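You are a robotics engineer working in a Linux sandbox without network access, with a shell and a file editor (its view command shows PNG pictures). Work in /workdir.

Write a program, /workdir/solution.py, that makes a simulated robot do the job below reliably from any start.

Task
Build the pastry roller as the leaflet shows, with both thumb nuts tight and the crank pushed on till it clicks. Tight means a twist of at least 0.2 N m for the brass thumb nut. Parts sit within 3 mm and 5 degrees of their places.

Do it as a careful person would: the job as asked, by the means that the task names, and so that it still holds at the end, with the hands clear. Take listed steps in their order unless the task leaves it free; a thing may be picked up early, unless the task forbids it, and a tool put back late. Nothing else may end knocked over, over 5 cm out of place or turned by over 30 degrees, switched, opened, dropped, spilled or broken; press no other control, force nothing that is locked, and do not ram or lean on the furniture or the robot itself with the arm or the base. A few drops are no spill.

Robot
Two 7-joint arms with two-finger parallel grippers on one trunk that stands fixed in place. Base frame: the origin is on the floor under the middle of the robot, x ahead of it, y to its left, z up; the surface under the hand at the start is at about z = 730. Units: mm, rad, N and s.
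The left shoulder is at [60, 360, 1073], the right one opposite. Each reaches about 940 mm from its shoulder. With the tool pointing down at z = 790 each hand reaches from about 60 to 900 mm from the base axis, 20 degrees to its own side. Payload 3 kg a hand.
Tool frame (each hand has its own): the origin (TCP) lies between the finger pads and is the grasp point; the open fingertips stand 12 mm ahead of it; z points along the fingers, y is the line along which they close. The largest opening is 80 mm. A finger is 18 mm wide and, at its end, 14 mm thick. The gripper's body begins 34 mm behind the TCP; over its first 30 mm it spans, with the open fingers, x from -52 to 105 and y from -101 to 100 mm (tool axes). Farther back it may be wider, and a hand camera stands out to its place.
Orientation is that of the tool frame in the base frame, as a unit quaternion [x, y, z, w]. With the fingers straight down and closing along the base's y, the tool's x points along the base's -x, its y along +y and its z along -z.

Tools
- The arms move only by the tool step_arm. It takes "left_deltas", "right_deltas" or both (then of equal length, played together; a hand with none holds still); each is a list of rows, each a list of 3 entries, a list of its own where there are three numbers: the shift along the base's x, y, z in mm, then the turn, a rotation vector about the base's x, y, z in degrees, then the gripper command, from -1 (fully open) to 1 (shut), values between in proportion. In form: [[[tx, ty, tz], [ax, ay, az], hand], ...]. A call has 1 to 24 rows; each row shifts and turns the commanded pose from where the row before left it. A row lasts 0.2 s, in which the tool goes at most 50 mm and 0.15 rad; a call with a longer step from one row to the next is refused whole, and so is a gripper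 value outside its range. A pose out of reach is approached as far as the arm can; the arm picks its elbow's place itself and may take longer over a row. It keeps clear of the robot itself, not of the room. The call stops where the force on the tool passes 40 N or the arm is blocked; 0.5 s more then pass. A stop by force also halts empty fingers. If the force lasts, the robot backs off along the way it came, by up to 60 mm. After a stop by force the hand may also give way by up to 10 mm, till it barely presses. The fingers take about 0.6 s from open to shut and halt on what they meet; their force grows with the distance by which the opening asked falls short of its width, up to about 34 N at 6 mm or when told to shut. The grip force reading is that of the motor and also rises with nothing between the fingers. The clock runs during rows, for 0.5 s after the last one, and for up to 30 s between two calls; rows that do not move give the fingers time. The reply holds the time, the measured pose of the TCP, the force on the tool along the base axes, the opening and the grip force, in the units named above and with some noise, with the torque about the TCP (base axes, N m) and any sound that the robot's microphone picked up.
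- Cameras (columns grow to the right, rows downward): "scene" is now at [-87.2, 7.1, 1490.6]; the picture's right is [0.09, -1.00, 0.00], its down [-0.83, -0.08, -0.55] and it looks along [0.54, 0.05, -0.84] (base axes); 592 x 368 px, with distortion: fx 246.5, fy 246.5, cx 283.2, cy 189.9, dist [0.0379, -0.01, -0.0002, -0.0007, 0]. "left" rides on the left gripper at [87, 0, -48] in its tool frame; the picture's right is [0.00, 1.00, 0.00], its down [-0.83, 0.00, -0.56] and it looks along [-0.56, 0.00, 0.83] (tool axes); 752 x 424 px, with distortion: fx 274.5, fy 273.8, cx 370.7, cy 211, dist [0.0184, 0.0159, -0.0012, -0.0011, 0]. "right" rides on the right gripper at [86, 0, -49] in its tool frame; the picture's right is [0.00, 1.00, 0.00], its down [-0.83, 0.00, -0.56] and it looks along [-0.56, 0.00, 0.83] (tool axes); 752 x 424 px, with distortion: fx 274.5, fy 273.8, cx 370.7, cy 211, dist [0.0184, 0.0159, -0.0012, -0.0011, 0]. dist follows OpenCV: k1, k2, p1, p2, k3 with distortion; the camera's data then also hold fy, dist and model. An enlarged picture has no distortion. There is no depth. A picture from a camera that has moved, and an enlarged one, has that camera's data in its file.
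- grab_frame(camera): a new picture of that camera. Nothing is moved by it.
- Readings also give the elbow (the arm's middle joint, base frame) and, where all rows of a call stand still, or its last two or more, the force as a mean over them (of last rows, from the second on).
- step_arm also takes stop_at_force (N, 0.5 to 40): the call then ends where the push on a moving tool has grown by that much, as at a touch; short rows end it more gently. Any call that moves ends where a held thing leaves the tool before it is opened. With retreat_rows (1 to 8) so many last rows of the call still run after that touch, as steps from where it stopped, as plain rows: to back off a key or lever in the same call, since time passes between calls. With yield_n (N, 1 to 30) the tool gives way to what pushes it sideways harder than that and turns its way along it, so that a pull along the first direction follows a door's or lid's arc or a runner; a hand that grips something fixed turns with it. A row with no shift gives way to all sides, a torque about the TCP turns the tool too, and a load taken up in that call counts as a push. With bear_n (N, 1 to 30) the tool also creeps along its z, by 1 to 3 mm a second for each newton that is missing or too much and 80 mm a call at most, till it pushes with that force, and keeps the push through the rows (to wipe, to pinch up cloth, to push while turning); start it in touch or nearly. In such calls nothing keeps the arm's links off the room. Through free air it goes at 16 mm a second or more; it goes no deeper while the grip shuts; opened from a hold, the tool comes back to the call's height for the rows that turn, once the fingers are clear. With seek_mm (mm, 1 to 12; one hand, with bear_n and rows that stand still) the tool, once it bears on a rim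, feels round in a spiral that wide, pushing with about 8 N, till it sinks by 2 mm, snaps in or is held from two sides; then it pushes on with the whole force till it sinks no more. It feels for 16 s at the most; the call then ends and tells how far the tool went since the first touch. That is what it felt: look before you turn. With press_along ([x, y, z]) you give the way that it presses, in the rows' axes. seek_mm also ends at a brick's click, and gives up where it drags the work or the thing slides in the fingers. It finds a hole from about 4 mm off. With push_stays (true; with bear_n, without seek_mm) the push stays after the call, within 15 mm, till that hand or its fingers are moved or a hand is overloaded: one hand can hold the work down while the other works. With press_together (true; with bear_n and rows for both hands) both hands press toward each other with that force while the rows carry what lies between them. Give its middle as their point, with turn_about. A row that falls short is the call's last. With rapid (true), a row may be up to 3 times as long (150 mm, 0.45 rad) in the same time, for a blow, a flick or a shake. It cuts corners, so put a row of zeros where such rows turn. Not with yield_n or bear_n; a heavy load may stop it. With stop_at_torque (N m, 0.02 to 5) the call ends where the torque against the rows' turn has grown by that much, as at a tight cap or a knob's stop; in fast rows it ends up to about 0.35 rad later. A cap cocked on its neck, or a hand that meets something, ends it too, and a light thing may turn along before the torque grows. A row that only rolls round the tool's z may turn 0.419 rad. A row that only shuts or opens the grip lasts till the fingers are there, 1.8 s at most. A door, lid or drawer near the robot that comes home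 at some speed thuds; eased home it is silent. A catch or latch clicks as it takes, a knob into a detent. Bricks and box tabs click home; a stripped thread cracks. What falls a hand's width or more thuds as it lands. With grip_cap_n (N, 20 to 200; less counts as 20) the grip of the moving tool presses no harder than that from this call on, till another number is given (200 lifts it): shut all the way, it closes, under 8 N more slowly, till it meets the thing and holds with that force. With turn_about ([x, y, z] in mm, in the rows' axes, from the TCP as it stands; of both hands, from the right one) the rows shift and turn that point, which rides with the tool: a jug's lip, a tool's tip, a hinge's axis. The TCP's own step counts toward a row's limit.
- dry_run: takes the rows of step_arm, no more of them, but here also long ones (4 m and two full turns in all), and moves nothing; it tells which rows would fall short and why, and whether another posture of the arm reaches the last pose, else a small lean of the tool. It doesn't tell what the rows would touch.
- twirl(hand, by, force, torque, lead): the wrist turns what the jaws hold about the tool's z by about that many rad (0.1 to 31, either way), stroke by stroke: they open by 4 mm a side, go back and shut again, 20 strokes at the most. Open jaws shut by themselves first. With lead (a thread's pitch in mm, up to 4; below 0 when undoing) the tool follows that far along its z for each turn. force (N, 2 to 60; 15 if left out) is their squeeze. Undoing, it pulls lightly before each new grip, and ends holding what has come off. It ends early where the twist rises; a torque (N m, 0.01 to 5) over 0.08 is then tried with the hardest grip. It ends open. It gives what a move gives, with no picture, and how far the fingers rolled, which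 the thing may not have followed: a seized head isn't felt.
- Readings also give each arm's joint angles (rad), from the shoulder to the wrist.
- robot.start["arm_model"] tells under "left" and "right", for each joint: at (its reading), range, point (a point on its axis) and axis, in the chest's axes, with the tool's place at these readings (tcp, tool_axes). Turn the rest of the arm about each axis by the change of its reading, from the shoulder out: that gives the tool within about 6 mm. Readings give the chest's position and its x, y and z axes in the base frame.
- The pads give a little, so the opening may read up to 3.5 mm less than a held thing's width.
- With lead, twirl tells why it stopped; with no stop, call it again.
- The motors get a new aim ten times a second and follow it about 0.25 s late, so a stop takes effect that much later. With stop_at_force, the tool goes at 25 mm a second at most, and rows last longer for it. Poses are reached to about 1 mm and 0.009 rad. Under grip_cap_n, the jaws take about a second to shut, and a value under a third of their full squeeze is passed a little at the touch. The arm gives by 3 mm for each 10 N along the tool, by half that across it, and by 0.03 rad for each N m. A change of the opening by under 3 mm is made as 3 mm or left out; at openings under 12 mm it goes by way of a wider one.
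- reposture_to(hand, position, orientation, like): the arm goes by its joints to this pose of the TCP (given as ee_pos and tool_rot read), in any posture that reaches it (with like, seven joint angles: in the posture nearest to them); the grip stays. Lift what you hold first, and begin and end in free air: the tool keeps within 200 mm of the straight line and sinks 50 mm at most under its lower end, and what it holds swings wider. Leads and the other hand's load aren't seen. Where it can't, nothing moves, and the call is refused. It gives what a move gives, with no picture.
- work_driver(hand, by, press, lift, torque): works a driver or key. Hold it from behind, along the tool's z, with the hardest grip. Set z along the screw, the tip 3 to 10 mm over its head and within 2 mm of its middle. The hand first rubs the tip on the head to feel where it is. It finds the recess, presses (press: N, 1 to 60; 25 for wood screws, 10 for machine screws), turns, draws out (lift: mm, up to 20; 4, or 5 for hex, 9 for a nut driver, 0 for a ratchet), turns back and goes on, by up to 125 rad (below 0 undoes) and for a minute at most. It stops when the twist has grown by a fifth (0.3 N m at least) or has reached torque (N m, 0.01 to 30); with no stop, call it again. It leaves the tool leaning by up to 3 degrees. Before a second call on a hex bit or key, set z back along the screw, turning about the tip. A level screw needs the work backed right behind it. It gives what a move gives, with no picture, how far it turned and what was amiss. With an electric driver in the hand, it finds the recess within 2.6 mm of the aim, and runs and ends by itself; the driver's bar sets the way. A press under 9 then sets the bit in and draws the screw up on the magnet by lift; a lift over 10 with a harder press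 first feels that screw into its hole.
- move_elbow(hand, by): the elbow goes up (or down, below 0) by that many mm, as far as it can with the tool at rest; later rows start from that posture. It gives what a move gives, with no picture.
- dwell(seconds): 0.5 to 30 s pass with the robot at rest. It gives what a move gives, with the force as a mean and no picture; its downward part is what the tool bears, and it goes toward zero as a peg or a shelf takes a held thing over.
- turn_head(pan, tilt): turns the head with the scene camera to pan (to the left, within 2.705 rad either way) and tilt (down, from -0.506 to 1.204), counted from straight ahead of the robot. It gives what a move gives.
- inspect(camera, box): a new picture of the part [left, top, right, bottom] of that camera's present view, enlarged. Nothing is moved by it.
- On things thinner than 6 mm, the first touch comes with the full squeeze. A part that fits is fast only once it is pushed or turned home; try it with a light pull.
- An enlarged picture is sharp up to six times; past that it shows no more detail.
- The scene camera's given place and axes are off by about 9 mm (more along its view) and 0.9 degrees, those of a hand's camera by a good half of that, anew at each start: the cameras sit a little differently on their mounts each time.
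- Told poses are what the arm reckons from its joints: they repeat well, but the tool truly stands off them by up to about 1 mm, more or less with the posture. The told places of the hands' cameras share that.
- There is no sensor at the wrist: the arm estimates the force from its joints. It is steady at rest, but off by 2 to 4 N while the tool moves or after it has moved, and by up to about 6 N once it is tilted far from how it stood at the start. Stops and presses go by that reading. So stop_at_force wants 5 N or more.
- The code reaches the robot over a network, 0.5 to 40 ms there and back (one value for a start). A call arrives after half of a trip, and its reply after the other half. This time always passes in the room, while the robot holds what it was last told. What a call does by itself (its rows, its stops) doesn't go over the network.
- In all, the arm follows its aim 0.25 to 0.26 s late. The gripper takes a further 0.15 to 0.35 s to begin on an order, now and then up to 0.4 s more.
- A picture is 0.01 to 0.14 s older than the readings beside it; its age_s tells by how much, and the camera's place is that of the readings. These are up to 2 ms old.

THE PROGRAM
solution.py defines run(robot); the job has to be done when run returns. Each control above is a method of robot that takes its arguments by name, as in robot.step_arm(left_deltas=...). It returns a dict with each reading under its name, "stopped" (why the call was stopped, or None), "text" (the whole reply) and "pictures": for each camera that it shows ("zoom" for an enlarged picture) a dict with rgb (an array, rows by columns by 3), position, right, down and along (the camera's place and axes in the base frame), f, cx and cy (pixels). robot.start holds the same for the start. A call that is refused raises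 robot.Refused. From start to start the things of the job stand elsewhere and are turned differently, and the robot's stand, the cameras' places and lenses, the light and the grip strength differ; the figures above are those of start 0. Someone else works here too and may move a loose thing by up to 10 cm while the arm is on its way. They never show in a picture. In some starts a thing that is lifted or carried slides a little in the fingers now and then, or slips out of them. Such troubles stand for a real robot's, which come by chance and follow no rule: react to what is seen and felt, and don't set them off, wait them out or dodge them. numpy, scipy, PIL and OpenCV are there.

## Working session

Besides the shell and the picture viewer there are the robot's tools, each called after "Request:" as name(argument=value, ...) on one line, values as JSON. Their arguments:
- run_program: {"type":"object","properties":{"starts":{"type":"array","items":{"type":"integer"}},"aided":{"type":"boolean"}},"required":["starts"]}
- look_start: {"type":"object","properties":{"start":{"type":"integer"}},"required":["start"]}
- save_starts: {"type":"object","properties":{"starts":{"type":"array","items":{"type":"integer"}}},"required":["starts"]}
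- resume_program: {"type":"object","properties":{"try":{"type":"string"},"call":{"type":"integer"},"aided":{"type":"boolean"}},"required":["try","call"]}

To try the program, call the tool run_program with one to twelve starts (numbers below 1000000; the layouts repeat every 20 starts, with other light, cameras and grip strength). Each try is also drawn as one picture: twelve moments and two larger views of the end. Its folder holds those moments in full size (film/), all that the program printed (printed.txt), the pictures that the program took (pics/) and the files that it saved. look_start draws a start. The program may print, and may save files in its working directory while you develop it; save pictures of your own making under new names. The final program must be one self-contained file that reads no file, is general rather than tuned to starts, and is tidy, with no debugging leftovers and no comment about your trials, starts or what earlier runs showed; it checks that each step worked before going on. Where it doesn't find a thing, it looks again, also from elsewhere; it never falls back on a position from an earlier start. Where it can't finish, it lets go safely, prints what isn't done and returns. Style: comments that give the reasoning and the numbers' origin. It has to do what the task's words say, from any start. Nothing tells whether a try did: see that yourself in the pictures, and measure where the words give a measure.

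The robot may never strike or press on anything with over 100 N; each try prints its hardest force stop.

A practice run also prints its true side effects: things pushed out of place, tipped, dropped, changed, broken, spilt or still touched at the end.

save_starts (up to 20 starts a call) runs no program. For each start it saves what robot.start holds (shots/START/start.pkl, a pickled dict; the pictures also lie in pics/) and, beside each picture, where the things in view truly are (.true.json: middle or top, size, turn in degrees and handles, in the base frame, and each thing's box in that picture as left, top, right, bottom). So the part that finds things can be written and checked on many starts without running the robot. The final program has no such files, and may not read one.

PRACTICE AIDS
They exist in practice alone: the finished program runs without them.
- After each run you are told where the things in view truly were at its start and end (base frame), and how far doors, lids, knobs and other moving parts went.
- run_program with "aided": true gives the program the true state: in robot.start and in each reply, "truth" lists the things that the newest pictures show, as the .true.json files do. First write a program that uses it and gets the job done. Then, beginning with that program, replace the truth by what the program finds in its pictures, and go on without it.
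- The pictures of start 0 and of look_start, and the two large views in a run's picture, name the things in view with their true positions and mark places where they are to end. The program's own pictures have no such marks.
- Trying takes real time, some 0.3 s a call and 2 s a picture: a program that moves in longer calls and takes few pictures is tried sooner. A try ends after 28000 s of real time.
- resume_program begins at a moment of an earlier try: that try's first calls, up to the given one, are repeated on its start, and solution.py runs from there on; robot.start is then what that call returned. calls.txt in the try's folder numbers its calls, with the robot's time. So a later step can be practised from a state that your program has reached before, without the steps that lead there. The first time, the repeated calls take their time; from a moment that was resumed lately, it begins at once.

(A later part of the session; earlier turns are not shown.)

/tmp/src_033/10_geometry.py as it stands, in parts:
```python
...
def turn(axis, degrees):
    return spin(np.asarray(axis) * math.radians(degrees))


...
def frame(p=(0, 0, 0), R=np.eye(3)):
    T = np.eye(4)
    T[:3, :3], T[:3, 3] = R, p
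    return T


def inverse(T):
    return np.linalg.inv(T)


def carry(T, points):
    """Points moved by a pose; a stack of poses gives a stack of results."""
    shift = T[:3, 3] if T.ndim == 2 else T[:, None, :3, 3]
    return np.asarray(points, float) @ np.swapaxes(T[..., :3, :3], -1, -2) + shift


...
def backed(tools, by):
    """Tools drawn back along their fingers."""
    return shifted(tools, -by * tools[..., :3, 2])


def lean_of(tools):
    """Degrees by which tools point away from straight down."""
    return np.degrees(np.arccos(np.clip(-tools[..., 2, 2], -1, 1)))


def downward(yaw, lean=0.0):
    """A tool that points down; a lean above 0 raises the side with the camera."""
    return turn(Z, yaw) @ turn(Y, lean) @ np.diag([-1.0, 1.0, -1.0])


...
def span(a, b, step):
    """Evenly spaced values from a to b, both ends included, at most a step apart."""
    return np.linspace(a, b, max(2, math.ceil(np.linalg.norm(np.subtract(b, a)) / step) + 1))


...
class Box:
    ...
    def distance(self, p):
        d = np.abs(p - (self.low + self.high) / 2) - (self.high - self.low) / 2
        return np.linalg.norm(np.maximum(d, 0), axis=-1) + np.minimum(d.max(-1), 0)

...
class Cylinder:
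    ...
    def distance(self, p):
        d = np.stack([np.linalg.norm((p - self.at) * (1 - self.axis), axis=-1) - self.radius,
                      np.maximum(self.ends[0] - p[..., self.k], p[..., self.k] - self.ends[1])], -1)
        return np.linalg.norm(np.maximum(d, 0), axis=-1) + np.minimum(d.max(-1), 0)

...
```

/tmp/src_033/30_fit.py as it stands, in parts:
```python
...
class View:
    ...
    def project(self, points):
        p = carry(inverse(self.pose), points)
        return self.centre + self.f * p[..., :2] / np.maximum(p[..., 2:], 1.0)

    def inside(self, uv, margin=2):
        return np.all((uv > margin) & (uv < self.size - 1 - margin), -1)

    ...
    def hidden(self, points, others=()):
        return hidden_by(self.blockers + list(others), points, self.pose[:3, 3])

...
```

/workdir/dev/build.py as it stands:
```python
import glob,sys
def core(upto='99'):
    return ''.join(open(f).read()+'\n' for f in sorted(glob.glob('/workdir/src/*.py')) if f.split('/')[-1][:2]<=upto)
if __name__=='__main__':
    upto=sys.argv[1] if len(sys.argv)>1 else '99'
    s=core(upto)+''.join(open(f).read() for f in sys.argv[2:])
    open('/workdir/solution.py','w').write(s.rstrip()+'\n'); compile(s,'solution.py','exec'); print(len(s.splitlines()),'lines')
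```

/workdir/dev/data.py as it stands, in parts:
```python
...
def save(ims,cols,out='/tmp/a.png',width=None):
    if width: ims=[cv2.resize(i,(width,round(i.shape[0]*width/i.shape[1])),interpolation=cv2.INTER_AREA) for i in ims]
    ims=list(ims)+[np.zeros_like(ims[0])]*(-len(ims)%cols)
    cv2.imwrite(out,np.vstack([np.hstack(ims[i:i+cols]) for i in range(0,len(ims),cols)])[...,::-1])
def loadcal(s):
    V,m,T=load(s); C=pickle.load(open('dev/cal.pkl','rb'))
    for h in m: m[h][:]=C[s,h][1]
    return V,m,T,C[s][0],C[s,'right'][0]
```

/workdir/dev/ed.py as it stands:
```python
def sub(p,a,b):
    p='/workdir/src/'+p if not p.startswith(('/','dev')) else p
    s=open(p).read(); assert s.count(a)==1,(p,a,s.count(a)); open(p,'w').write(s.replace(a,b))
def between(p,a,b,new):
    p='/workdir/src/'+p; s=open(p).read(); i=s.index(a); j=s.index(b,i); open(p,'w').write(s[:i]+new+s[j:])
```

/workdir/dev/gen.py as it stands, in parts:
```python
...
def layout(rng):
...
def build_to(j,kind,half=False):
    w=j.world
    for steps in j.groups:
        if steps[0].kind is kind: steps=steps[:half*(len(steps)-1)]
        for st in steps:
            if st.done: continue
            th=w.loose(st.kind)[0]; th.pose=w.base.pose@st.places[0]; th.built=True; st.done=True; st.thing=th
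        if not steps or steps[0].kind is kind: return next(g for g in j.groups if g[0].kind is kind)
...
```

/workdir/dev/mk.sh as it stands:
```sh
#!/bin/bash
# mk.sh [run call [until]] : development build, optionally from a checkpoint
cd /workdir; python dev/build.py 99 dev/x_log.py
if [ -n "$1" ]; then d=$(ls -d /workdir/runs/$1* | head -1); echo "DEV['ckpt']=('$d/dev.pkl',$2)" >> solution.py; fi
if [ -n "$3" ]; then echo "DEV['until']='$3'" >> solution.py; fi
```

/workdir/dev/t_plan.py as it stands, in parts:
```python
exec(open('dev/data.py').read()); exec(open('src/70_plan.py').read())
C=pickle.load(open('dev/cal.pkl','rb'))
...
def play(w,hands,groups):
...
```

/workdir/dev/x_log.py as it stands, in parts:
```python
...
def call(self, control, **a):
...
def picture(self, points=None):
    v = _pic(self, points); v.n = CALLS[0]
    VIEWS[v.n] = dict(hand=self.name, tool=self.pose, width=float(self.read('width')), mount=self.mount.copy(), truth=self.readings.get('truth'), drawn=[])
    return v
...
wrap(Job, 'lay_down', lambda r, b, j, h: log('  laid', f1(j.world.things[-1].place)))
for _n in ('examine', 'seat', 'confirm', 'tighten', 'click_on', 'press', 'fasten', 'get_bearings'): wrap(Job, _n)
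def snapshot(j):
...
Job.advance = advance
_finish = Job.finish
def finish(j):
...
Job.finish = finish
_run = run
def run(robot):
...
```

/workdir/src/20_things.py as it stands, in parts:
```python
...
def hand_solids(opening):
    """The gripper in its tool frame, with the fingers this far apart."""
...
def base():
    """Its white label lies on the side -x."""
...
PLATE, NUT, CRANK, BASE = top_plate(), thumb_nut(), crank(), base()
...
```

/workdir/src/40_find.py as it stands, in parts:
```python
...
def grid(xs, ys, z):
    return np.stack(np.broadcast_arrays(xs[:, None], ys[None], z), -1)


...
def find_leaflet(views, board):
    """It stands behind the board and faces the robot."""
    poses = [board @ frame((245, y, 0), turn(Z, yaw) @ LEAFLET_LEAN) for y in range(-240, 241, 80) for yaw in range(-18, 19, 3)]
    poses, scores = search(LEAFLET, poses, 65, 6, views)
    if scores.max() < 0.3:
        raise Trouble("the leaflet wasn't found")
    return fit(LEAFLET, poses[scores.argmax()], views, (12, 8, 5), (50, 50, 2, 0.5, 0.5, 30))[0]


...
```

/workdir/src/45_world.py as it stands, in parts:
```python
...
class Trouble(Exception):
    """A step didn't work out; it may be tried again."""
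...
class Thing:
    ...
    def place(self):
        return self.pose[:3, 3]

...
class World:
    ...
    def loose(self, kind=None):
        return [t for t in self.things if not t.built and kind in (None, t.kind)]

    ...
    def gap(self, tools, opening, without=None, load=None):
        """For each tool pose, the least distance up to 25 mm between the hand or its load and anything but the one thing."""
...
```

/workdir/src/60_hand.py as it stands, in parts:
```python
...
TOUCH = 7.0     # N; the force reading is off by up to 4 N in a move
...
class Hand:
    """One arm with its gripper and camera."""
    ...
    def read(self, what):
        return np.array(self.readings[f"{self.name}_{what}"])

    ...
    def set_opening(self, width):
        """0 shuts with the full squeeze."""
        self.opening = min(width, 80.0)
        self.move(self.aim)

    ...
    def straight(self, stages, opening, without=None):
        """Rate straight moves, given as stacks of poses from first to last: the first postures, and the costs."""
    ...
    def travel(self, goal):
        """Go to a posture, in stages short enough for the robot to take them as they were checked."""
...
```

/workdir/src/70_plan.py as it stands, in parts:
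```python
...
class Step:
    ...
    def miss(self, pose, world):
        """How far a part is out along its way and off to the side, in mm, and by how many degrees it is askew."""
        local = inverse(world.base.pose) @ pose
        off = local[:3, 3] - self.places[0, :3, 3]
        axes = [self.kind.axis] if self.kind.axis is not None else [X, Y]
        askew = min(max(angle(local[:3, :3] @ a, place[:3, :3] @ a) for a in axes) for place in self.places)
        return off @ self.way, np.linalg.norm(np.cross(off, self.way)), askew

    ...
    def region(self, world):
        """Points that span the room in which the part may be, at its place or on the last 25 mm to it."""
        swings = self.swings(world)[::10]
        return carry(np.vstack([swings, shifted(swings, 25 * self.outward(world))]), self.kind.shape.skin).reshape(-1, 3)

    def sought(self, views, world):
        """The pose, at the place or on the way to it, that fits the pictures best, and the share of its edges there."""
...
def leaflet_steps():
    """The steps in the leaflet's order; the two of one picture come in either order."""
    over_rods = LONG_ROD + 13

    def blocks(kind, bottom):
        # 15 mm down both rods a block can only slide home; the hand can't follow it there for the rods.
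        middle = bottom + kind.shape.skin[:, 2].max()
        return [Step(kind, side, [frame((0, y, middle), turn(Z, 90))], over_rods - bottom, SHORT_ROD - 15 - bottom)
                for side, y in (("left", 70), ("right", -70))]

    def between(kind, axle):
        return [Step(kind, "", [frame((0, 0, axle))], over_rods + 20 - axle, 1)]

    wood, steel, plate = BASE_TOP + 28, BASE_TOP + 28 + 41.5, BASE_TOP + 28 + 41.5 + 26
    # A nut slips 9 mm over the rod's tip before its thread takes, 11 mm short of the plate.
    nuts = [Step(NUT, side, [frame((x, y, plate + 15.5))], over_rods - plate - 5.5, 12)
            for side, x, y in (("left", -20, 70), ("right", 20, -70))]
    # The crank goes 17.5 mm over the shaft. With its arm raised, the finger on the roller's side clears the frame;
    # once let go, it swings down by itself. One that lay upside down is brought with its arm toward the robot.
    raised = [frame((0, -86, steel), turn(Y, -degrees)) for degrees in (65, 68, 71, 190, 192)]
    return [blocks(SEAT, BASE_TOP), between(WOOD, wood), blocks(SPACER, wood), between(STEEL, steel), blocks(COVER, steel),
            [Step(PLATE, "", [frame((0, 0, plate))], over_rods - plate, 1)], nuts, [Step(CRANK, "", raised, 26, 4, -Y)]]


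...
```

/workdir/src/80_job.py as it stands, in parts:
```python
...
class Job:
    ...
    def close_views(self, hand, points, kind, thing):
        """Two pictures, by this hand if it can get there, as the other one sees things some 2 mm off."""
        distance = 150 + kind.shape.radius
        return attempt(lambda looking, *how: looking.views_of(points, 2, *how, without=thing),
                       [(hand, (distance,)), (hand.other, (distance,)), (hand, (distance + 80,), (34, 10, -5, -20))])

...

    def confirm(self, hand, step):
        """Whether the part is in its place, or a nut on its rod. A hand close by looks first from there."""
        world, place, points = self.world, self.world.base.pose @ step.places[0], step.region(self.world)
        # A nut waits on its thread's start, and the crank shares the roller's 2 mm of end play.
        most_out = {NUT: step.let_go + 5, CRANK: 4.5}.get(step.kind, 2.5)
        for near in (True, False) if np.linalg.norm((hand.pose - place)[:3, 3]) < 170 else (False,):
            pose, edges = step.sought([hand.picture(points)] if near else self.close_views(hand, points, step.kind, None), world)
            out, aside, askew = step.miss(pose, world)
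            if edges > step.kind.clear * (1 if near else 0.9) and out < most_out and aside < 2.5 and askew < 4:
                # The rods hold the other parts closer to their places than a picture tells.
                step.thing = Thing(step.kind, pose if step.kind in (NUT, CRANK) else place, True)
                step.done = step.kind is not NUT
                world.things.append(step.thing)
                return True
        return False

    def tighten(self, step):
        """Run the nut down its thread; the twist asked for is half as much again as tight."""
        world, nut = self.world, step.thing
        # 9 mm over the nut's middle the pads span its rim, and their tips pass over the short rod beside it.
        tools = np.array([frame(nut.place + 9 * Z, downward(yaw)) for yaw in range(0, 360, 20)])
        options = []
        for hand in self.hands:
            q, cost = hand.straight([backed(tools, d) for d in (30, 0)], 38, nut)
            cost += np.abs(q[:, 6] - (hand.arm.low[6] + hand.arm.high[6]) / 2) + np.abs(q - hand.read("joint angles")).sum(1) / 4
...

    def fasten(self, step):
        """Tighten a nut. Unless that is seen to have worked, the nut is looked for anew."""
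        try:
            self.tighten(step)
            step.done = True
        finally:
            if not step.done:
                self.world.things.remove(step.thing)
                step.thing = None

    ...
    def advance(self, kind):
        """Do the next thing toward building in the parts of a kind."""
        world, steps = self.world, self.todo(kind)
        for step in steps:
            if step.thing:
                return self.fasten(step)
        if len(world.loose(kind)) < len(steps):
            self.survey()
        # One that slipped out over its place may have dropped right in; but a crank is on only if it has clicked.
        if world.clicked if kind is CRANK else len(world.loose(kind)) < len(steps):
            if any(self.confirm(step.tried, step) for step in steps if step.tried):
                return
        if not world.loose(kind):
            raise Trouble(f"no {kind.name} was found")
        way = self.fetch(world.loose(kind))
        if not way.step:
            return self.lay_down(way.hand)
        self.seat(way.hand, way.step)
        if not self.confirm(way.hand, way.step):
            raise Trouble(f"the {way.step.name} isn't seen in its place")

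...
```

View /tmp/a.png

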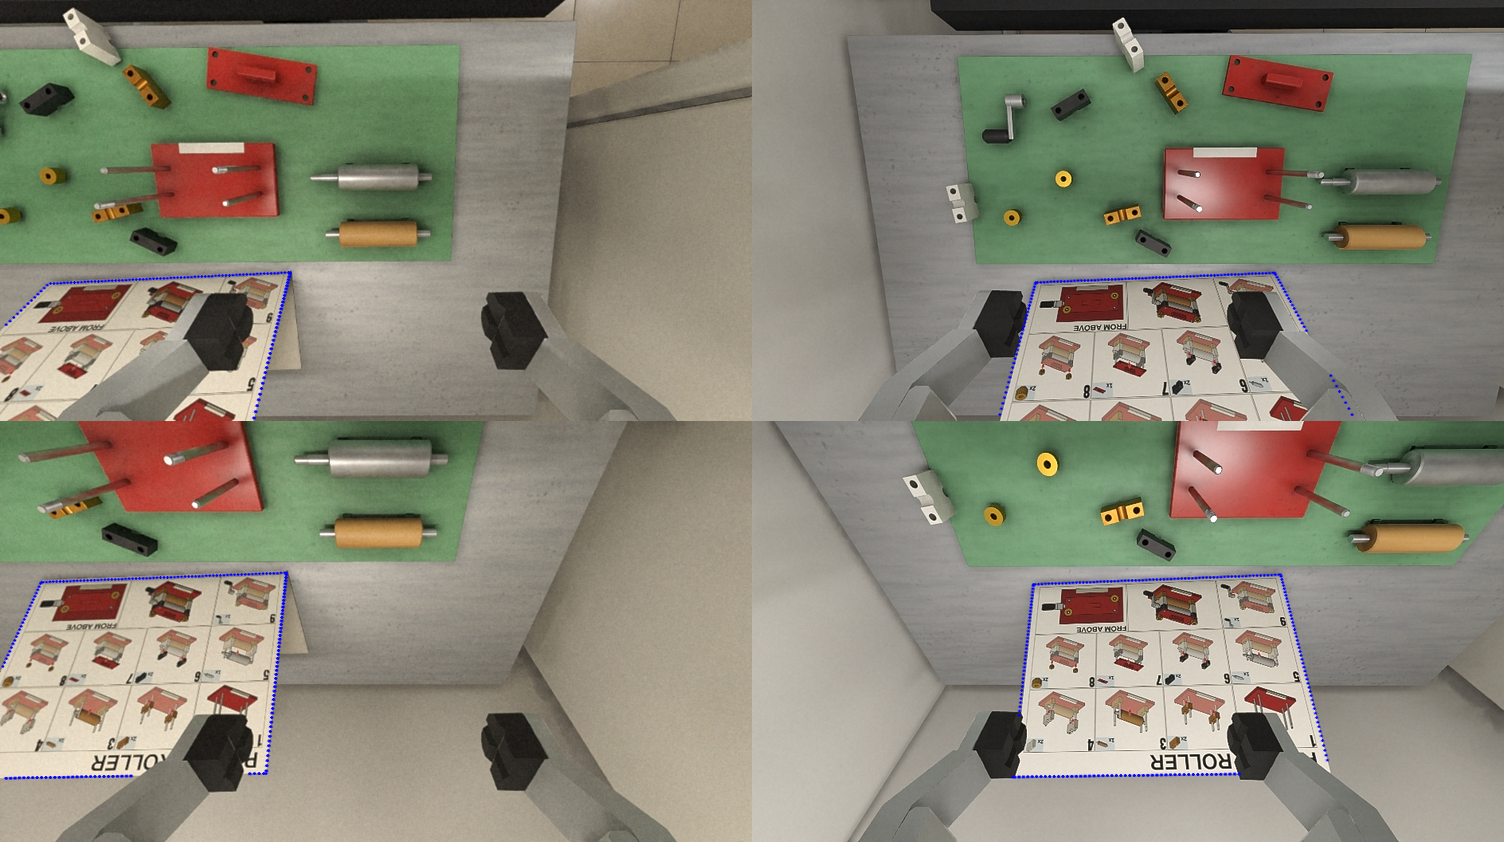

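```bash
cd /workdir; export OMP_NUM_THREADS=1; cat > /tmp/w6.py <<'E'
exec(open('dev/data.py').read())
ims=[]
for s in (14,3):
    V,m,T,B,A=loadcal(s); P=find_leaflet(V['over'],B); best=[]
    for v in V['over']+V['survey']:
        pts=carry(P,np.array([(0,y,z) for y in(-150,200) for z in (5,90)])); uv=v.project(pts)
        if v.inside(uv).all(): best.append((cv2.contourArea(uv[[0,1,3,2]].astype(np.float32))*(1-v.hidden(carry(P,grid(np.array([0.]),np.linspace(-200,200,10),50).reshape(-1,3))).mean())**4,v))
    v=max(best,key=lambda b:b[0])[1]
    ys,zs=np.meshgrid(np.arange(210,-210,-.33),np.arange(100,0,-.33)); uv=v.project(carry(P,np.stack([0*ys,ys,zs],-1).reshape(-1,3))).reshape(*ys.shape,2).astype(np.float32)
    ims.append(cv2.remap(v.rgb,uv[...,0],uv[...,1],cv2.INTER_CUBIC))
save(ims,1,'/tmp/b.png')
E
timeout 570 python /tmp/w6.py; cat /tmp/o1
```

```text
(no output)
```

View /tmp/b.png

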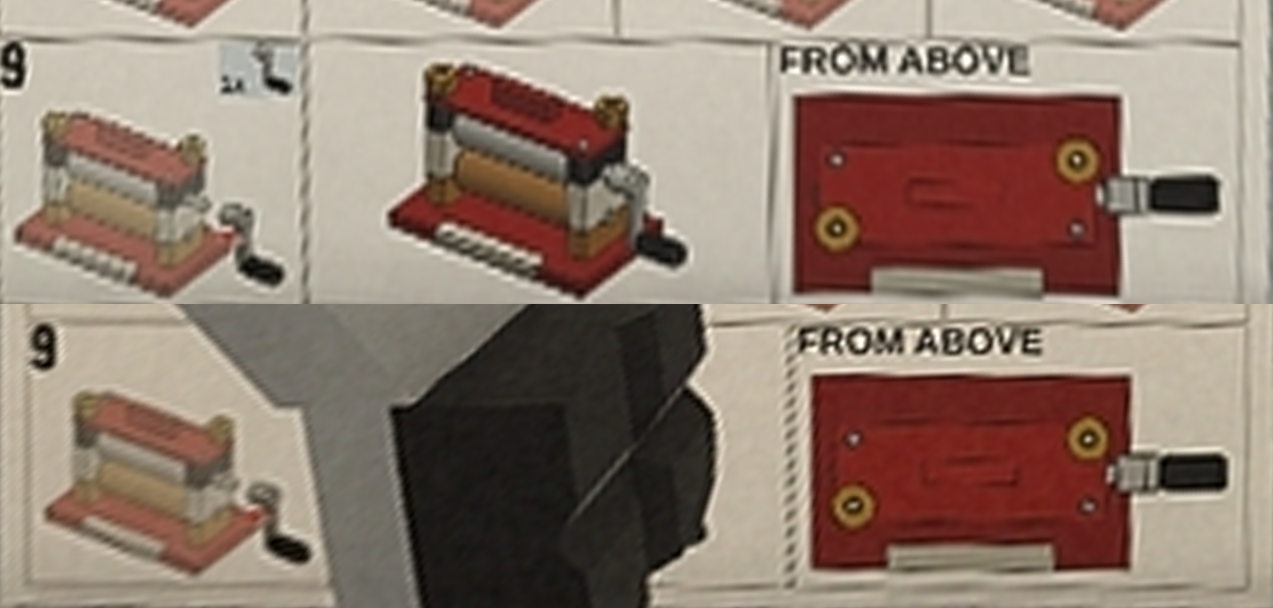

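```bash
cd /workdir; export OMP_NUM_THREADS=1; cat > /tmp/e11.py <<'E'
exec(open('/workdir/dev/ed.py').read())
sub('40_find.py','(12, 8, 5), (50, 50, 2, 0.5, 0.5, 30))[0]','(12, 8, 5), (50, 50, 0.2, 0.3, 0.3, 30))[0]')
between('80_job.py','    def confirm(self','    def tighten(self','''    def seen_in_place(self, hand, step):
        """The part's pose if it is in its place, or a nut on its rod, else None. A hand close by looks first from there."""
        world, points = self.world, step.region(self.world)
        # A nut waits on its thread's start, and the crank shares the roller's 2 mm of end play.
        most_out = {NUT: step.let_go + 5, CRANK: 4.5}.get(step.kind, 2.5)
        close_by = np.linalg.norm((hand.pose - world.base.pose @ step.places[0])[:3, 3]) < 170
        for near in (True, False) if close_by else (False,):
            pose, edges = step.sought([hand.picture(points)] if near else self.close_views(hand, points, step.kind, step.thing), world)
            out, aside, askew = step.miss(pose, world)
            if edges > step.kind.clear * (1 if near else 0.9) and out < most_out and aside < 2.5 and askew < 4:
                return pose
        return None

    def confirm(self, hand, step):
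        """Tell whether the part is seen in its place, and note it as built in. A nut and the crank have yet to be turned."""
        pose = self.seen_in_place(hand, step)
        if pose is not None:
            step.done = step.kind not in (NUT, CRANK)
            # The rods hold the other parts closer to their places than a picture tells.
            step.thing = Thing(step.kind, self.world.base.pose @ step.places[0] if step.done else pose, True)
            self.world.things.append(step.thing)
        return pose is not None

''')
between('80_job.py','    def fasten(self','''            step.done = True
        finally:''','''    def hang(self, step):
        """The leaflet shows the crank hanging straight down; the bearings' friction may hold it anywhere short of that."""
        for _ in range(5):
            self.right.call("dwell", seconds=2)     # for its swinging to die down
            pose = self.seen_in_place(self.right, step)
            if pose is None:
                raise Trouble("the crank isn't seen on its shaft")
            step.thing.pose = pose
            x, _, z = self.world.base.pose[:3, :3].T @ pose[:3, 0]
            swing = math.degrees(math.atan2(x, -z))
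            if abs(swing) < 2.5:
                return
            self.push_round(step, swing)
        raise Trouble("the crank doesn't come to hang straight")

    def push_round(self, step, swing):
        """Take the crank's handle from that many degrees off the plumb line round to it, with the side of the shut fingers."""
        hand, side = self.right, np.sign(swing)
        hub = self.world.base.pose @ frame(step.places[0, :3, 3])
        # They follow 25.5 mm behind the handle's axis, its radius and a finger's thickness, and lean away from the frame.
        path = [turn(Y, -degrees) @ (25.5 * side, -52, -53.5) for degrees in span(swing + 14 * side, 0, 15)]
        leaning = [downward(-90 * np.sign(lean), lean) for lean in (-40, -30, 40, 50, 58)]
        stages = [np.array([hub @ frame(point, R) for R in leaning]) for point in path]
        q, cost = hand.straight([backed(stages[0], 50)] + stages, 0, step.thing)
        if cost.min() == np.inf:
            raise Trouble("the right hand can't get at the crank's handle")
        hand.set_opening(0)
        hand.travel(q[cost.argmin()])
        try:
            for tools in stages:
                if hand.move(tools[cost.argmin()], 3, TOUCH):
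                    break
        finally:
            hand.move(backed(hand.aim, 50), 10)

    def turn_home(self, step):
        """Tighten a nut, or let the crank hang. Unless that is seen to have worked, the part is looked for anew."""
        try:
            (self.tighten if step.kind is NUT else self.hang)(step)
''')
sub('80_job.py','return self.fasten(step)','return self.turn_home(step)')
sub('80_job.py','''            if any(self.confirm(step.tried, step) for step in steps if step.tried):
                return
''','''            if any(self.confirm(step.tried, step) for step in steps if step.tried):
                world.things = [t for t in world.things if t.built or t.kind is not kind]       # the survey may have counted it as loose
                return
''')
sub('70_plan.py','''    # The crank goes 17.5 mm over the shaft. With its arm raised, the finger on the roller's side clears the frame;
    # once let go, it swings down by itself. One that lay upside down is brought with its arm toward the robot.''','''    # The crank goes 17.5 mm over the shaft. It is put on with its arm raised, so that the finger on the roller's side
    # clears the frame. One that lay upside down is brought with its arm toward the robot.''')
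sub('dev/x_log.py',"'press', 'fasten',","'press', 'turn_home', 'hang', 'push_round',")
s=open('dev/x_log.py').read(); i=s.index('_finish = Job.finish'); j=s.index('_run = run'); open('dev/x_log.py','w').write(s[:i]+s[j:])
E
python /tmp/e11.py; python dev/build.py; cat /tmp/o1; cat > /tmp/w7.py <<'E'
exec(open('/workdir/dev/gen.py').read())
for seed in range(14):
    rng=np.random.default_rng(seed); j=layout(rng); w=j.world; build_to(j,CRANK); st=j.groups[-1][0]; th=w.loose(CRANK)[0]; th.built=True; st.thing=th; out=[]
    j.right.readings['right_width']=0.
    for swing in (155,60,8,-8,-80):
        th.pose=w.base.pose@frame(st.places[0,:3,3],turn(Y,90-swing)); rec=[]
        mv=Hand.move
        def move(h,T,*a):
            r=mv(h,T,*a); rec.append((lean_of(T),T[1,0],w.gap(T[None],0,th)[0],min(s.distance(carry(inverse(T),th.skin)).min() for s in hand_solids(0)))); return r
        Hand.move=move
        try: j.push_round(st,swing); out.append(f"{swing}: lean {rec[1][0]*np.sign(rec[1][1]):.0f} gap {min(r[2] for r in rec):.0f} start {rec[1][3]:.0f}")
        except Trouble as e: out.append(f'{swing}: {e}')
        Hand.move=mv
    print(w.base.place[:2],out)
E
timeout 500 python /tmp/w7.py
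```

```text
2010 lines
[625.   7.] ['155: lean -30 gap 17 start 11', '60: lean -30 gap 17 start 11', '8: lean -30 gap 17 start 11', '-8: lean -30 gap 17 start 11', '-80: lean -30 gap 17 start 13']
[475.   7.] ['155: lean -30 gap 17 start 11', '60: lean -30 gap 17 start 11', '8: lean -30 gap 17 start 11', '-8: lean -30 gap 17 start 11', '-80: lean -30 gap 17 start 13']
[625. -43.] ['155: lean -30 gap 17 start 11', '60: lean -30 gap 17 start 11', '8: lean -30 gap 17 start 11', '-8: lean -30 gap 17 start 11', '-80: lean -30 gap 17 start 13']
[625. -43.] ['155: lean -30 gap 17 start 11', '60: lean -30 gap 17 start 11', '8: lean -30 gap 17 start 11', '-8: lean -30 gap 17 start 11', '-80: lean -30 gap 17 start 13']
[575.  57.] ['155: lean -30 gap 17 start 11', '60: lean -30 gap 17 start 11', '8: lean -30 gap 17 start 11', '-8: lean -30 gap 17 start 11', '-80: lean -30 gap 17 start 13']
[525.  57.] ['155: lean -30 gap 17 start 11', '60: lean -30 gap 17 start 11', '8: lean -30 gap 17 start 11', '-8: lean -30 gap 17 start 11', '-80: lean -30 gap 17 start 13']
[475.   7.] ['155: lean -30 gap 17 start 11', '60: lean -30 gap 17 start 11', '8: lean -30 gap 17 start 11', '-8: lean -30 gap 17 start 11', '-80: lean -30 gap 17 start 13']
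[675.   7.] ['155: lean -30 gap 17 start 11', '60: lean -30 gap 17 start 11', '8: lean -30 gap 17 start 11', '-8: lean -30 gap 17 start 11', '-80: lean -30 gap 17 start 13']
[575. -43.] ['155: lean -30 gap 17 start 11', '60: lean -30 gap 17 start 11', '8: lean -30 gap 17 start 11', '-8: lean -30 gap 17 start 11', '-80: lean -30 gap 17 start 13']
[475.  57.] ['155: lean -30 gap 17 start 11', '60: lean -30 gap 17 start 11', '8: lean -30 gap 17 start 11', '-8: lean -30 gap 17 start 11', '-80: lean -30 gap 17 start 13']
[575.  57.] ['155: lean -30 gap 17 start 11', '60: lean -30 gap 17 start 11', '8: lean -30 gap 17 start 11', '-8: lean -30 gap 17 start 11', '-80: lean -30 gap 17 start 13']
[425. -43.] ['155: lean -30 gap 17 start 11', '60: lean -30 gap 17 start 11', '8: lean -30 gap 17 start 11', '-8: lean -30 gap 17 start 11', '-80: lean -30 gap 17 start 13']
[525. -43.] ['155: lean -30 gap 17 start 11', '60: lean -30 gap 17 start 11', '8: lean -30 gap 17 start 11', '-8: lean -30 gap 17 start 11', '-80: lean -30 gap 17 start 13']
[625.  57.] ['155: lean -30 gap 17 start 11', '60: lean -30 gap 17 start 11', '8: lean -30 gap 17 start 11', '-8: lean -30 gap 17 start 11', '-80: lean -30 gap 17 start 13']
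```

```bash
cd /workdir; export OMP_NUM_THREADS=1; python - <<'E'
exec(open('/workdir/dev/ed.py').read())
sub('80_job.py','''        # They follow 25.5 mm behind the handle's axis, its radius and a finger's thickness, and lean away from the frame.
        path = [turn(Y, -degrees) @ (25.5 * side, -52, -53.5) for''','''        # They follow 25.5 mm behind the handle's axis, its radius and a finger's thickness, and lean away from the frame.
        # Their circle is 5.5 mm smaller than the handle's, so that the last touch is by the tip, below the finger's taper.
        path = [turn(Y, -degrees) @ (25.5 * side, -52, -48) for''')
E
ps aux | grep t_reach | head -3; cat /tmp/o1; bash dev/mk.sh
```

```text
agent     2627  0.0  0.0   7696  3232 ?        S    04:19   0:00 timeout 3000 python dev/t_reach.py start range(100)
agent     2782  0.0  0.0   4320  2632 ?        S    04:44   0:00 grep t_reach
2122 lines
```

Request:
run_program(starts=[119,120,121,122,123,124,125,134])

```text
start 119: the program ran to its end; ended at 1643 s after 735 calls; force stops 0; side effects: none; picture: runs/034_start119/film.png
truly, at the start (base frame, mm): bronze seat block middle [482.0, -76.0, 752.0], turned -139.0 degrees; bronze seat block middle [526.0, -446.0, 739.0], turned -66.0 degrees; white spacer block middle [412.0, -263.0, 756.0], turned -135.0 degrees; white spacer block middle [722.0, -391.0, 759.0], turned -79.0 degrees; black cover block middle [432.0, -158.0, 751.0], turned 18.0 degrees; black cover block middle [726.0, -196.0, 751.0], turned -118.0 degrees; wooden roller middle [711.0, 262.0, 758.0], turned 180.0 degrees; steel drive roller middle [621.0, 251.0, 758.0], turned 180.0 degrees; red top plate middle [422.0, 264.0, 750.0], turned 93.0 degrees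; brass thumb nut middle [561.0, -143.0, 748.0], turned 144.0 degrees; brass thumb nut middle [600.0, -344.0, 748.0], turned -26.0 degrees; roller crank middle [521.0, -341.0, 749.0], turned 0.0 degrees; roller base middle [625.0, 7.0, 806.0], turned -90.0 degrees; green prep board middle [595.0, -13.0, 737.0], turned -90.0 degrees
truly, at the end (base frame, mm): bronze seat block middle [625.0, -63.0, 768.0], turned 90.0 degrees; bronze seat block middle [625.0, 77.0, 768.0], turned -90.0 degrees; white spacer block middle [625.0, 77.0, 803.0], turned -90.0 degrees; white spacer block middle [625.0, -63.0, 803.0], turned -90.0 degrees; black cover block middle [625.0, -63.0, 836.0], turned -90.0 degrees; black cover block middle [626.0, 77.0, 836.0], turned -90.0 degrees; wooden roller middle [625.0, 7.0, 782.0], turned 180.0 degrees; steel drive roller middle [625.0, -3.0, 823.0], turned 180.0 degrees; red top plate middle [625.0, 7.0, 861.0], turned 89.0 degrees; brass thumb nut middle [605.0, 77.0, 865.0], turned 107.0 degrees; brass thumb nut middle [645.0, -63.0, 865.0], turned 80.0 degrees; roller crank middle [626.0, -113.0, 797.0], turned 0.0 degrees
Trying again: the crank doesn't come to hang straight.
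Trying again: the crank doesn't come to hang straight.
The pastry roller is built.

start 120: the program ran to its end; ended at 1379 s after 631 calls; force stops 0; side effects: none; picture: runs/034_start120/film.png
truly, at the start (base frame, mm): bronze seat block middle [572.0, -419.0, 744.0], turned 104.0 degrees; bronze seat block middle [464.0, -395.0, 744.0], turned 107.0 degrees; white spacer block middle [290.0, 104.0, 759.0], turned 147.0 degrees; white spacer block middle [322.0, 1.0, 759.0], turned -59.0 degrees; black cover block middle [262.0, -101.0, 751.0], turned 158.0 degrees; black cover block middle [534.0, -108.0, 751.0], turned -175.0 degrees; wooden roller middle [511.0, 312.0, 758.0], turned 180.0 degrees; steel drive roller middle [421.0, 301.0, 758.0], turned 180.0 degrees; red top plate middle [303.0, 296.0, 750.0], turned 45.0 degrees; brass thumb nut middle [336.0, -110.0, 748.0], turned 73.0 degrees; brass thumb nut middle [529.0, 6.0, 748.0], turned -50.0 degrees; roller crank middle [321.0, -291.0, 749.0], turned 0.0 degrees; roller base middle [425.0, 57.0, 806.0], turned -90.0 degrees; roller leaflet middle [696.0, -39.0, 863.0], turned -90.0 degrees; green prep board middle [395.0, 37.0, 737.0], turned -90.0 degrees
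truly, at the end (base frame, mm): bronze seat block middle [425.0, -14.0, 768.0], turned 89.0 degrees; bronze seat block middle [424.0, 126.0, 768.0], turned 90.0 degrees; white spacer block middle [425.0, 127.0, 803.0], turned 90.0 degrees; white spacer block middle [425.0, -13.0, 803.0], turned -90.0 degrees; black cover block middle [425.0, -13.0, 836.0], turned -89.0 degrees; black cover block middle [425.0, 127.0, 836.0], turned -90.0 degrees; wooden roller middle [425.0, 56.0, 782.0], turned -180.0 degrees; steel drive roller middle [425.0, 46.0, 823.0], turned 180.0 degrees; red top plate middle [424.0, 58.0, 861.0], turned -90.0 degrees; brass thumb nut middle [445.0, -13.0, 865.0], turned 145.0 degrees; brass thumb nut middle [405.0, 127.0, 865.0], turned -52.0 degrees; roller crank middle [425.0, -63.0, 797.0], turned 0.0 degrees
Trying again: the crank doesn't come to hang straight.
The pastry roller is built.

start 121: the program ran to its end; ended at 1765 s after 871 calls; force stops 0; side effects: none; picture: runs/034_start121/film.png
truly, at the start (base frame, mm): bronze seat block middle [500.0, -149.0, 752.0], turned -96.0 degrees; bronze seat block middle [362.0, -189.0, 752.0], turned -126.0 degrees; white spacer block middle [467.0, -425.0, 757.0], turned -168.0 degrees; white spacer block middle [387.0, -35.0, 759.0], turned 154.0 degrees; black cover block middle [344.0, -113.0, 751.0], turned 58.0 degrees; black cover block middle [654.0, -369.0, 751.0], turned -48.0 degrees; wooden roller middle [611.0, 262.0, 758.0], turned -180.0 degrees; steel drive roller middle [521.0, 251.0, 758.0], turned 180.0 degrees; red top plate middle [388.0, 246.0, 750.0], turned 137.0 degrees; brass thumb nut middle [534.0, -398.0, 748.0], turned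 -144.0 degrees; brass thumb nut middle [386.0, -244.0, 748.0], turned -1.0 degrees; roller crank middle [422.0, -341.0, 749.0], turned 0.0 degrees; roller leaflet middle [791.0, 63.0, 863.0], turned -91.0 degrees; roller base middle [525.0, 7.0, 806.0], turned -90.0 degrees; green prep board middle [495.0, -13.0, 737.0], turned -90.0 degrees
truly, at the end (base frame, mm): bronze seat block middle [525.0, -63.0, 768.0], turned -90.0 degrees; bronze seat block middle [524.0, 77.0, 768.0], turned -89.0 degrees; white spacer block middle [525.0, -63.0, 803.0], turned 90.0 degrees; white spacer block middle [525.0, 77.0, 803.0], turned -90.0 degrees; black cover block middle [525.0, 77.0, 836.0], turned -90.0 degrees; black cover block middle [525.0, -63.0, 836.0], turned -90.0 degrees; wooden roller middle [525.0, 7.0, 782.0], turned -180.0 degrees; steel drive roller middle [525.0, -4.0, 823.0], turned -180.0 degrees; red top plate middle [524.0, 8.0, 861.0], turned 90.0 degrees; brass thumb nut middle [545.0, -63.0, 865.0], turned -136.0 degrees; brass thumb nut middle [504.0, 77.0, 865.0], turned 102.0 degrees; roller crank middle [526.0, -113.0, 797.0], turned 0.0 degrees
Trying again: the thumb nut doesn't lie as it did.
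Trying again: the crank doesn't come to hang straight.
Trying again: the crank doesn't come to hang straight.
Trying again: the crank doesn't come to hang straight.
Trying again: the crank doesn't come to hang straight.
The pastry roller is built.

start 122: the program ran to its end; ended at 1821 s after 827 calls; force stops 0; side effects: none; picture: runs/034_start122/film.png
truly, at the start (base frame, mm): bronze seat block middle [637.0, -223.0, 752.0], turned -79.0 degrees; bronze seat block middle [331.0, -295.0, 752.0], turned -44.0 degrees; white spacer block middle [597.0, -370.0, 759.0], turned -73.0 degrees; white spacer block middle [372.0, -54.0, 759.0], turned -67.0 degrees; black cover block middle [494.0, -136.0, 751.0], turned 122.0 degrees; black cover block middle [489.0, -452.0, 743.0], turned -151.0 degrees; wooden roller middle [611.0, 262.0, 758.0], turned -180.0 degrees; steel drive roller middle [521.0, 251.0, 758.0], turned 180.0 degrees; red top plate middle [388.0, 304.0, 750.0], turned -127.0 degrees; brass thumb nut middle [601.0, -125.0, 748.0], turned 128.0 degrees; brass thumb nut middle [396.0, -134.0, 748.0], turned -29.0 degrees; roller crank middle [422.0, -341.0, 749.0], turned 0.0 degrees; roller leaflet middle [805.0, 45.0, 863.0], turned -88.0 degrees; roller base middle [525.0, 7.0, 806.0], turned -90.0 degrees; green prep board middle [495.0, -13.0, 737.0], turned -90.0 degrees
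truly, at the end (base frame, mm): bronze seat block middle [526.0, -62.0, 768.0], turned 91.0 degrees; bronze seat block middle [524.0, 78.0, 768.0], turned -90.0 degrees; white spacer block middle [525.0, -62.0, 803.0], turned 91.0 degrees; white spacer block middle [524.0, 78.0, 803.0], turned -90.0 degrees; black cover block middle [524.0, 78.0, 836.0], turned -90.0 degrees; black cover block middle [525.0, -62.0, 836.0], turned 90.0 degrees; wooden roller middle [525.0, 8.0, 782.0], turned -180.0 degrees; steel drive roller middle [525.0, -2.0, 823.0], turned -180.0 degrees; red top plate middle [525.0, 8.0, 861.0], turned -90.0 degrees; brass thumb nut middle [545.0, -62.0, 865.0], turned -50.0 degrees; brass thumb nut middle [504.0, 78.0, 865.0], turned 129.0 degrees; roller crank middle [526.0, -112.0, 797.0], turned 0.0 degrees
Trying again: the black cover block has slipped out.
Trying again: the crank doesn't come to hang straight.
Trying again: the crank doesn't come to hang straight.
Trying again: the crank doesn't come to hang straight.
The pastry roller is built.

start 123: the program ran to its end; ended at 3054 s after 1965 calls; force stops 23, the hardest at 43 N; side effects: none; picture: runs/034_start123/film.png
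truly, at the start (base frame, mm): bronze seat block middle [381.0, 33.0, 752.0], turned -176.0 degrees; bronze seat block middle [562.0, -100.0, 752.0], turned -61.0 degrees; white spacer block middle [375.0, 135.0, 759.0], turned 5.0 degrees; white spacer block middle [273.0, -34.0, 757.0], turned 66.0 degrees; black cover block middle [495.0, -98.0, 751.0], turned -178.0 degrees; black cover block middle [294.0, -95.0, 751.0], turned 95.0 degrees; wooden roller middle [561.0, 312.0, 758.0], turned 180.0 degrees; steel drive roller middle [471.0, 301.0, 758.0], turned 180.0 degrees; red top plate middle [317.0, 294.0, 750.0], turned -81.0 degrees; brass thumb nut middle [603.0, -257.0, 748.0], turned 124.0 degrees; brass thumb nut middle [575.0, -316.0, 748.0], turned 131.0 degrees; roller crank middle [371.0, -291.0, 749.0], turned 0.0 degrees; roller leaflet middle [766.0, -3.0, 863.0], turned -93.0 degrees; roller base middle [475.0, 57.0, 806.0], turned -90.0 degrees; green prep board middle [445.0, 37.0, 737.0], turned -90.0 degrees
truly, at the end (base frame, mm): bronze seat block middle [478.0, -26.0, 768.0], turned 84.0 degrees; bronze seat block middle [464.0, -165.0, 768.0], turned 84.0 degrees; white spacer block middle [478.0, -26.0, 803.0], turned 85.0 degrees; white spacer block middle [464.0, -165.0, 803.0], turned 84.0 degrees; black cover block middle [478.0, -25.0, 836.0], turned 84.0 degrees; black cover block middle [465.0, -165.0, 836.0], turned 84.0 degrees; wooden roller middle [471.0, -94.0, 782.0], turned 174.0 degrees; steel drive roller middle [472.0, -86.0, 823.0], turned -6.0 degrees; red top plate middle [471.0, -94.0, 861.0], turned -95.0 degrees; brass thumb nut middle [458.0, -23.0, 865.0], turned -166.0 degrees; brass thumb nut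 middle [484.0, -167.0, 865.0], turned 96.0 degrees; roller crank middle [408.0, 96.0, 749.0], turned 21.0 degrees
ed pose is now the measured one.
Trying again: stopped in row 1 (left hand): the force on the tool passed its limit at 40 N (the readings are from after the stop); the commanded pose is now the measured one.
Trying again: stopped in row 1 (left hand): the force on the tool passed its limit at 41 N (the readings are from after the stop); the commanded pose is now the measured one.
Trying again: stopped in row 1 (left hand): the force on the tool passed its limit at 43 N (the readings are from after the stop); the commanded pose is now the measured one.
Trying again: stopped in row 1 (left hand): the force on the tool passed its limit at 42 N (the readings are from after the stop); the commanded pose is now the measured one.
Trying again: stopped in row 1 (left hand): the force on the tool passed its limit at 41 N (the readings are from after the stop); the commanded pose is now the measured one.
Trying again: stopped in row 1 (left hand): the force on the tool passed its limit at 42 N (the readings are from after the stop); the commanded pose is now the measured one.
Trying again: stopped in row 1 (left hand): the force on the tool passed its limit at 41 N (the readings are from after the stop); the commanded pose is now the measured one.
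Trying again: stopped in row 1 (left hand): the force on the tool passed its limit at 41 N (the readings are from after the stop); the commanded pose is now the measured one.
Trying again: stopped in row 1 (left hand): the force on the tool passed its limit at 41 N (the readings are from after the stop); the commanded pose is now the measured one.
Trying again: stopped in row 1 (left hand): the force on the tool passed its limit at 41 N (the readings are from after the stop); the commanded pose is now the measured one.
Trying again: stopped in row 1 (left hand): the force on the tool passed its limit at 42 N (the readings are from after the stop); the commanded pose is now the measured one.
Trying again: stopped in row 1 (left hand): the force on the tool passed its limit at 41 N (the readings are from after the stop); the commanded pose is now the measured one.
Trying again: stopped in row 1 (left hand): the force on the tool passed its limit at 42 N (the readings are from after the stop); the commanded pose is now the measured one.
Trying again: stopped in row 1 (left hand): the force on the tool passed its limit at 42 N (the readings are from after the stop); the commanded pose is now the measured one.
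Not done: crank.

start 124: the program ran to its end; ended at 1534 s after 742 calls; force stops 0; side effects: none; picture: runs/034_start124/film.png
truly, at the start (base frame, mm): bronze seat block middle [545.0, -9.0, 752.0], turned 148.0 degrees; bronze seat block middle [579.0, -284.0, 749.0], turned -30.0 degrees; white spacer block middle [241.0, -228.0, 759.0], turned -160.0 degrees; white spacer block middle [400.0, -376.0, 759.0], turned 22.0 degrees; black cover block middle [459.0, -299.0, 751.0], turned 119.0 degrees; black cover block middle [414.0, -219.0, 751.0], turned -79.0 degrees; wooden roller middle [511.0, 262.0, 758.0], turned 180.0 degrees; steel drive roller middle [421.0, 251.0, 758.0], turned 180.0 degrees; red top plate middle [292.0, 174.0, 750.0], turned -19.0 degrees; brass thumb nut middle [357.0, -149.0, 748.0], turned 35.0 degrees; brass thumb nut middle [247.0, -387.0, 748.0], turned -150.0 degrees; roller crank middle [321.0, -341.0, 749.0], turned 0.0 degrees; roller base middle [425.0, 7.0, 806.0], turned -90.0 degrees; roller leaflet middle [718.0, 26.0, 863.0], turned -86.0 degrees; green prep board middle [395.0, -13.0, 737.0], turned -90.0 degrees
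truly, at the end (base frame, mm): bronze seat block middle [425.0, 76.0, 768.0], turned 90.0 degrees; bronze seat block middle [424.0, -63.0, 768.0], turned 90.0 degrees; white spacer block middle [424.0, -63.0, 803.0], turned 90.0 degrees; white spacer block middle [425.0, 76.0, 803.0], turned -91.0 degrees; black cover block middle [425.0, 77.0, 836.0], turned 89.0 degrees; black cover block middle [424.0, -64.0, 836.0], turned 89.0 degrees; wooden roller middle [425.0, 6.0, 782.0], turned 180.0 degrees; steel drive roller middle [425.0, -5.0, 823.0], turned 179.0 degrees; red top plate middle [424.0, 6.0, 861.0], turned -90.0 degrees; brass thumb nut middle [444.0, -64.0, 865.0], turned 126.0 degrees; brass thumb nut middle [405.0, 77.0, 865.0], turned -48.0 degrees; roller crank middle [424.0, -114.0, 797.0], turned 0.0 degrees
Trying again: the bronze seat block has slipped out.
Trying again: the right camera can't get there.
Trying again: the left camera can't get there.
Trying again: the crank doesn't come to hang straight.
Trying again: the crank doesn't come to hang straight.
The pastry roller is built.

start 125: the program ran to its end; ended at 1288 s after 602 calls; force stops 0; side effects: none; picture: runs/034_start125/film.png
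truly, at the start (base frame, mm): bronze seat block middle [443.0, 18.0, 752.0], turned 179.0 degrees; bronze seat block middle [372.0, -116.0, 752.0], turned 40.0 degrees; white spacer block middle [654.0, -293.0, 759.0], turned -127.0 degrees; white spacer block middle [627.0, -111.0, 759.0], turned 142.0 degrees; black cover block middle [337.0, 69.0, 751.0], turned 132.0 degrees; black cover block middle [598.0, -377.0, 749.0], turned 25.0 degrees; wooden roller middle [611.0, 312.0, 758.0], turned 180.0 degrees; steel drive roller middle [521.0, 301.0, 758.0], turned 180.0 degrees; red top plate middle [340.0, 235.0, 750.0], turned 103.0 degrees; brass thumb nut middle [513.0, -407.0, 740.0], turned -39.0 degrees; brass thumb nut middle [357.0, -245.0, 748.0], turned -85.0 degrees; roller crank middle [421.0, -291.0, 749.0], turned 0.0 degrees; roller base middle [525.0, 57.0, 806.0], turned -90.0 degrees; green prep board middle [495.0, 37.0, 737.0], turned -90.0 degrees; roller leaflet middle [806.0, 46.0, 863.0], turned -94.0 degrees
truly, at the end (base frame, mm): bronze seat block middle [525.0, 127.0, 768.0], turned -90.0 degrees; bronze seat block middle [525.0, -13.0, 768.0], turned 90.0 degrees; white spacer block middle [525.0, -13.0, 803.0], turned -90.0 degrees; white spacer block middle [525.0, 128.0, 803.0], turned 90.0 degrees; black cover block middle [525.0, -13.0, 836.0], turned -90.0 degrees; black cover block middle [525.0, 127.0, 836.0], turned 90.0 degrees; wooden roller middle [525.0, 56.0, 782.0], turned -180.0 degrees; steel drive roller middle [525.0, 47.0, 823.0], turned 180.0 degrees; red top plate middle [525.0, 56.0, 861.0], turned 90.0 degrees; brass thumb nut middle [505.0, 127.0, 865.0], turned 38.0 degrees; brass thumb nut middle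 [545.0, -13.0, 865.0], turned -72.0 degrees; roller crank middle [526.0, -63.0, 797.0], turned 0.0 degrees
Trying again: the crank doesn't come to hang straight.
The pastry roller is built.

start 134: the program ran to its end; ended at 1216 s after 519 calls; force stops 0; side effects: none; picture: runs/034_start134/film.png
truly, at the start (base frame, mm): bronze seat block middle [286.0, -130.0, 752.0], turned -54.0 degrees; bronze seat block middle [473.0, -205.0, 752.0], turned 14.0 degrees; white spacer block middle [452.0, -461.0, 759.0], turned -81.0 degrees; white spacer block middle [220.0, -195.0, 757.0], turned 119.0 degrees; black cover block middle [302.0, -284.0, 751.0], turned -151.0 degrees; black cover block middle [523.0, -154.0, 751.0], turned -28.0 degrees; wooden roller middle [511.0, 212.0, 758.0], turned 180.0 degrees; steel drive roller middle [421.0, 201.0, 758.0], turned 180.0 degrees; red top plate middle [269.0, 37.0, 750.0], turned 81.0 degrees; brass thumb nut middle [478.0, -386.0, 748.0], turned 46.0 degrees; brass thumb nut middle [415.0, -299.0, 748.0], turned -159.0 degrees; roller crank middle [321.0, -391.0, 749.0], turned 0.0 degrees; roller base middle [425.0, -43.0, 806.0], turned -90.0 degrees; green prep board middle [395.0, -63.0, 737.0], turned -90.0 degrees; roller leaflet middle [686.0, -144.0, 863.0], turned -88.0 degrees
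truly, at the end (base frame, mm): bronze seat block middle [425.0, -113.0, 768.0], turned 91.0 degrees; bronze seat block middle [424.0, 27.0, 768.0], turned 90.0 degrees; white spacer block middle [425.0, 27.0, 803.0], turned 90.0 degrees; white spacer block middle [425.0, -113.0, 803.0], turned 90.0 degrees; black cover block middle [424.0, 27.0, 836.0], turned 90.0 degrees; black cover block middle [425.0, -113.0, 836.0], turned -90.0 degrees; wooden roller middle [425.0, -42.0, 782.0], turned -180.0 degrees; steel drive roller middle [425.0, -54.0, 823.0], turned -180.0 degrees; red top plate middle [424.0, -43.0, 861.0], turned 90.0 degrees; brass thumb nut middle [404.0, 27.0, 865.0], turned 13.0 degrees; brass thumb nut middle [445.0, -113.0, 865.0], turned -83.0 degrees; roller crank middle [426.0, -163.0, 797.0], turned 0.0 degrees
The pastry roller is built.
```

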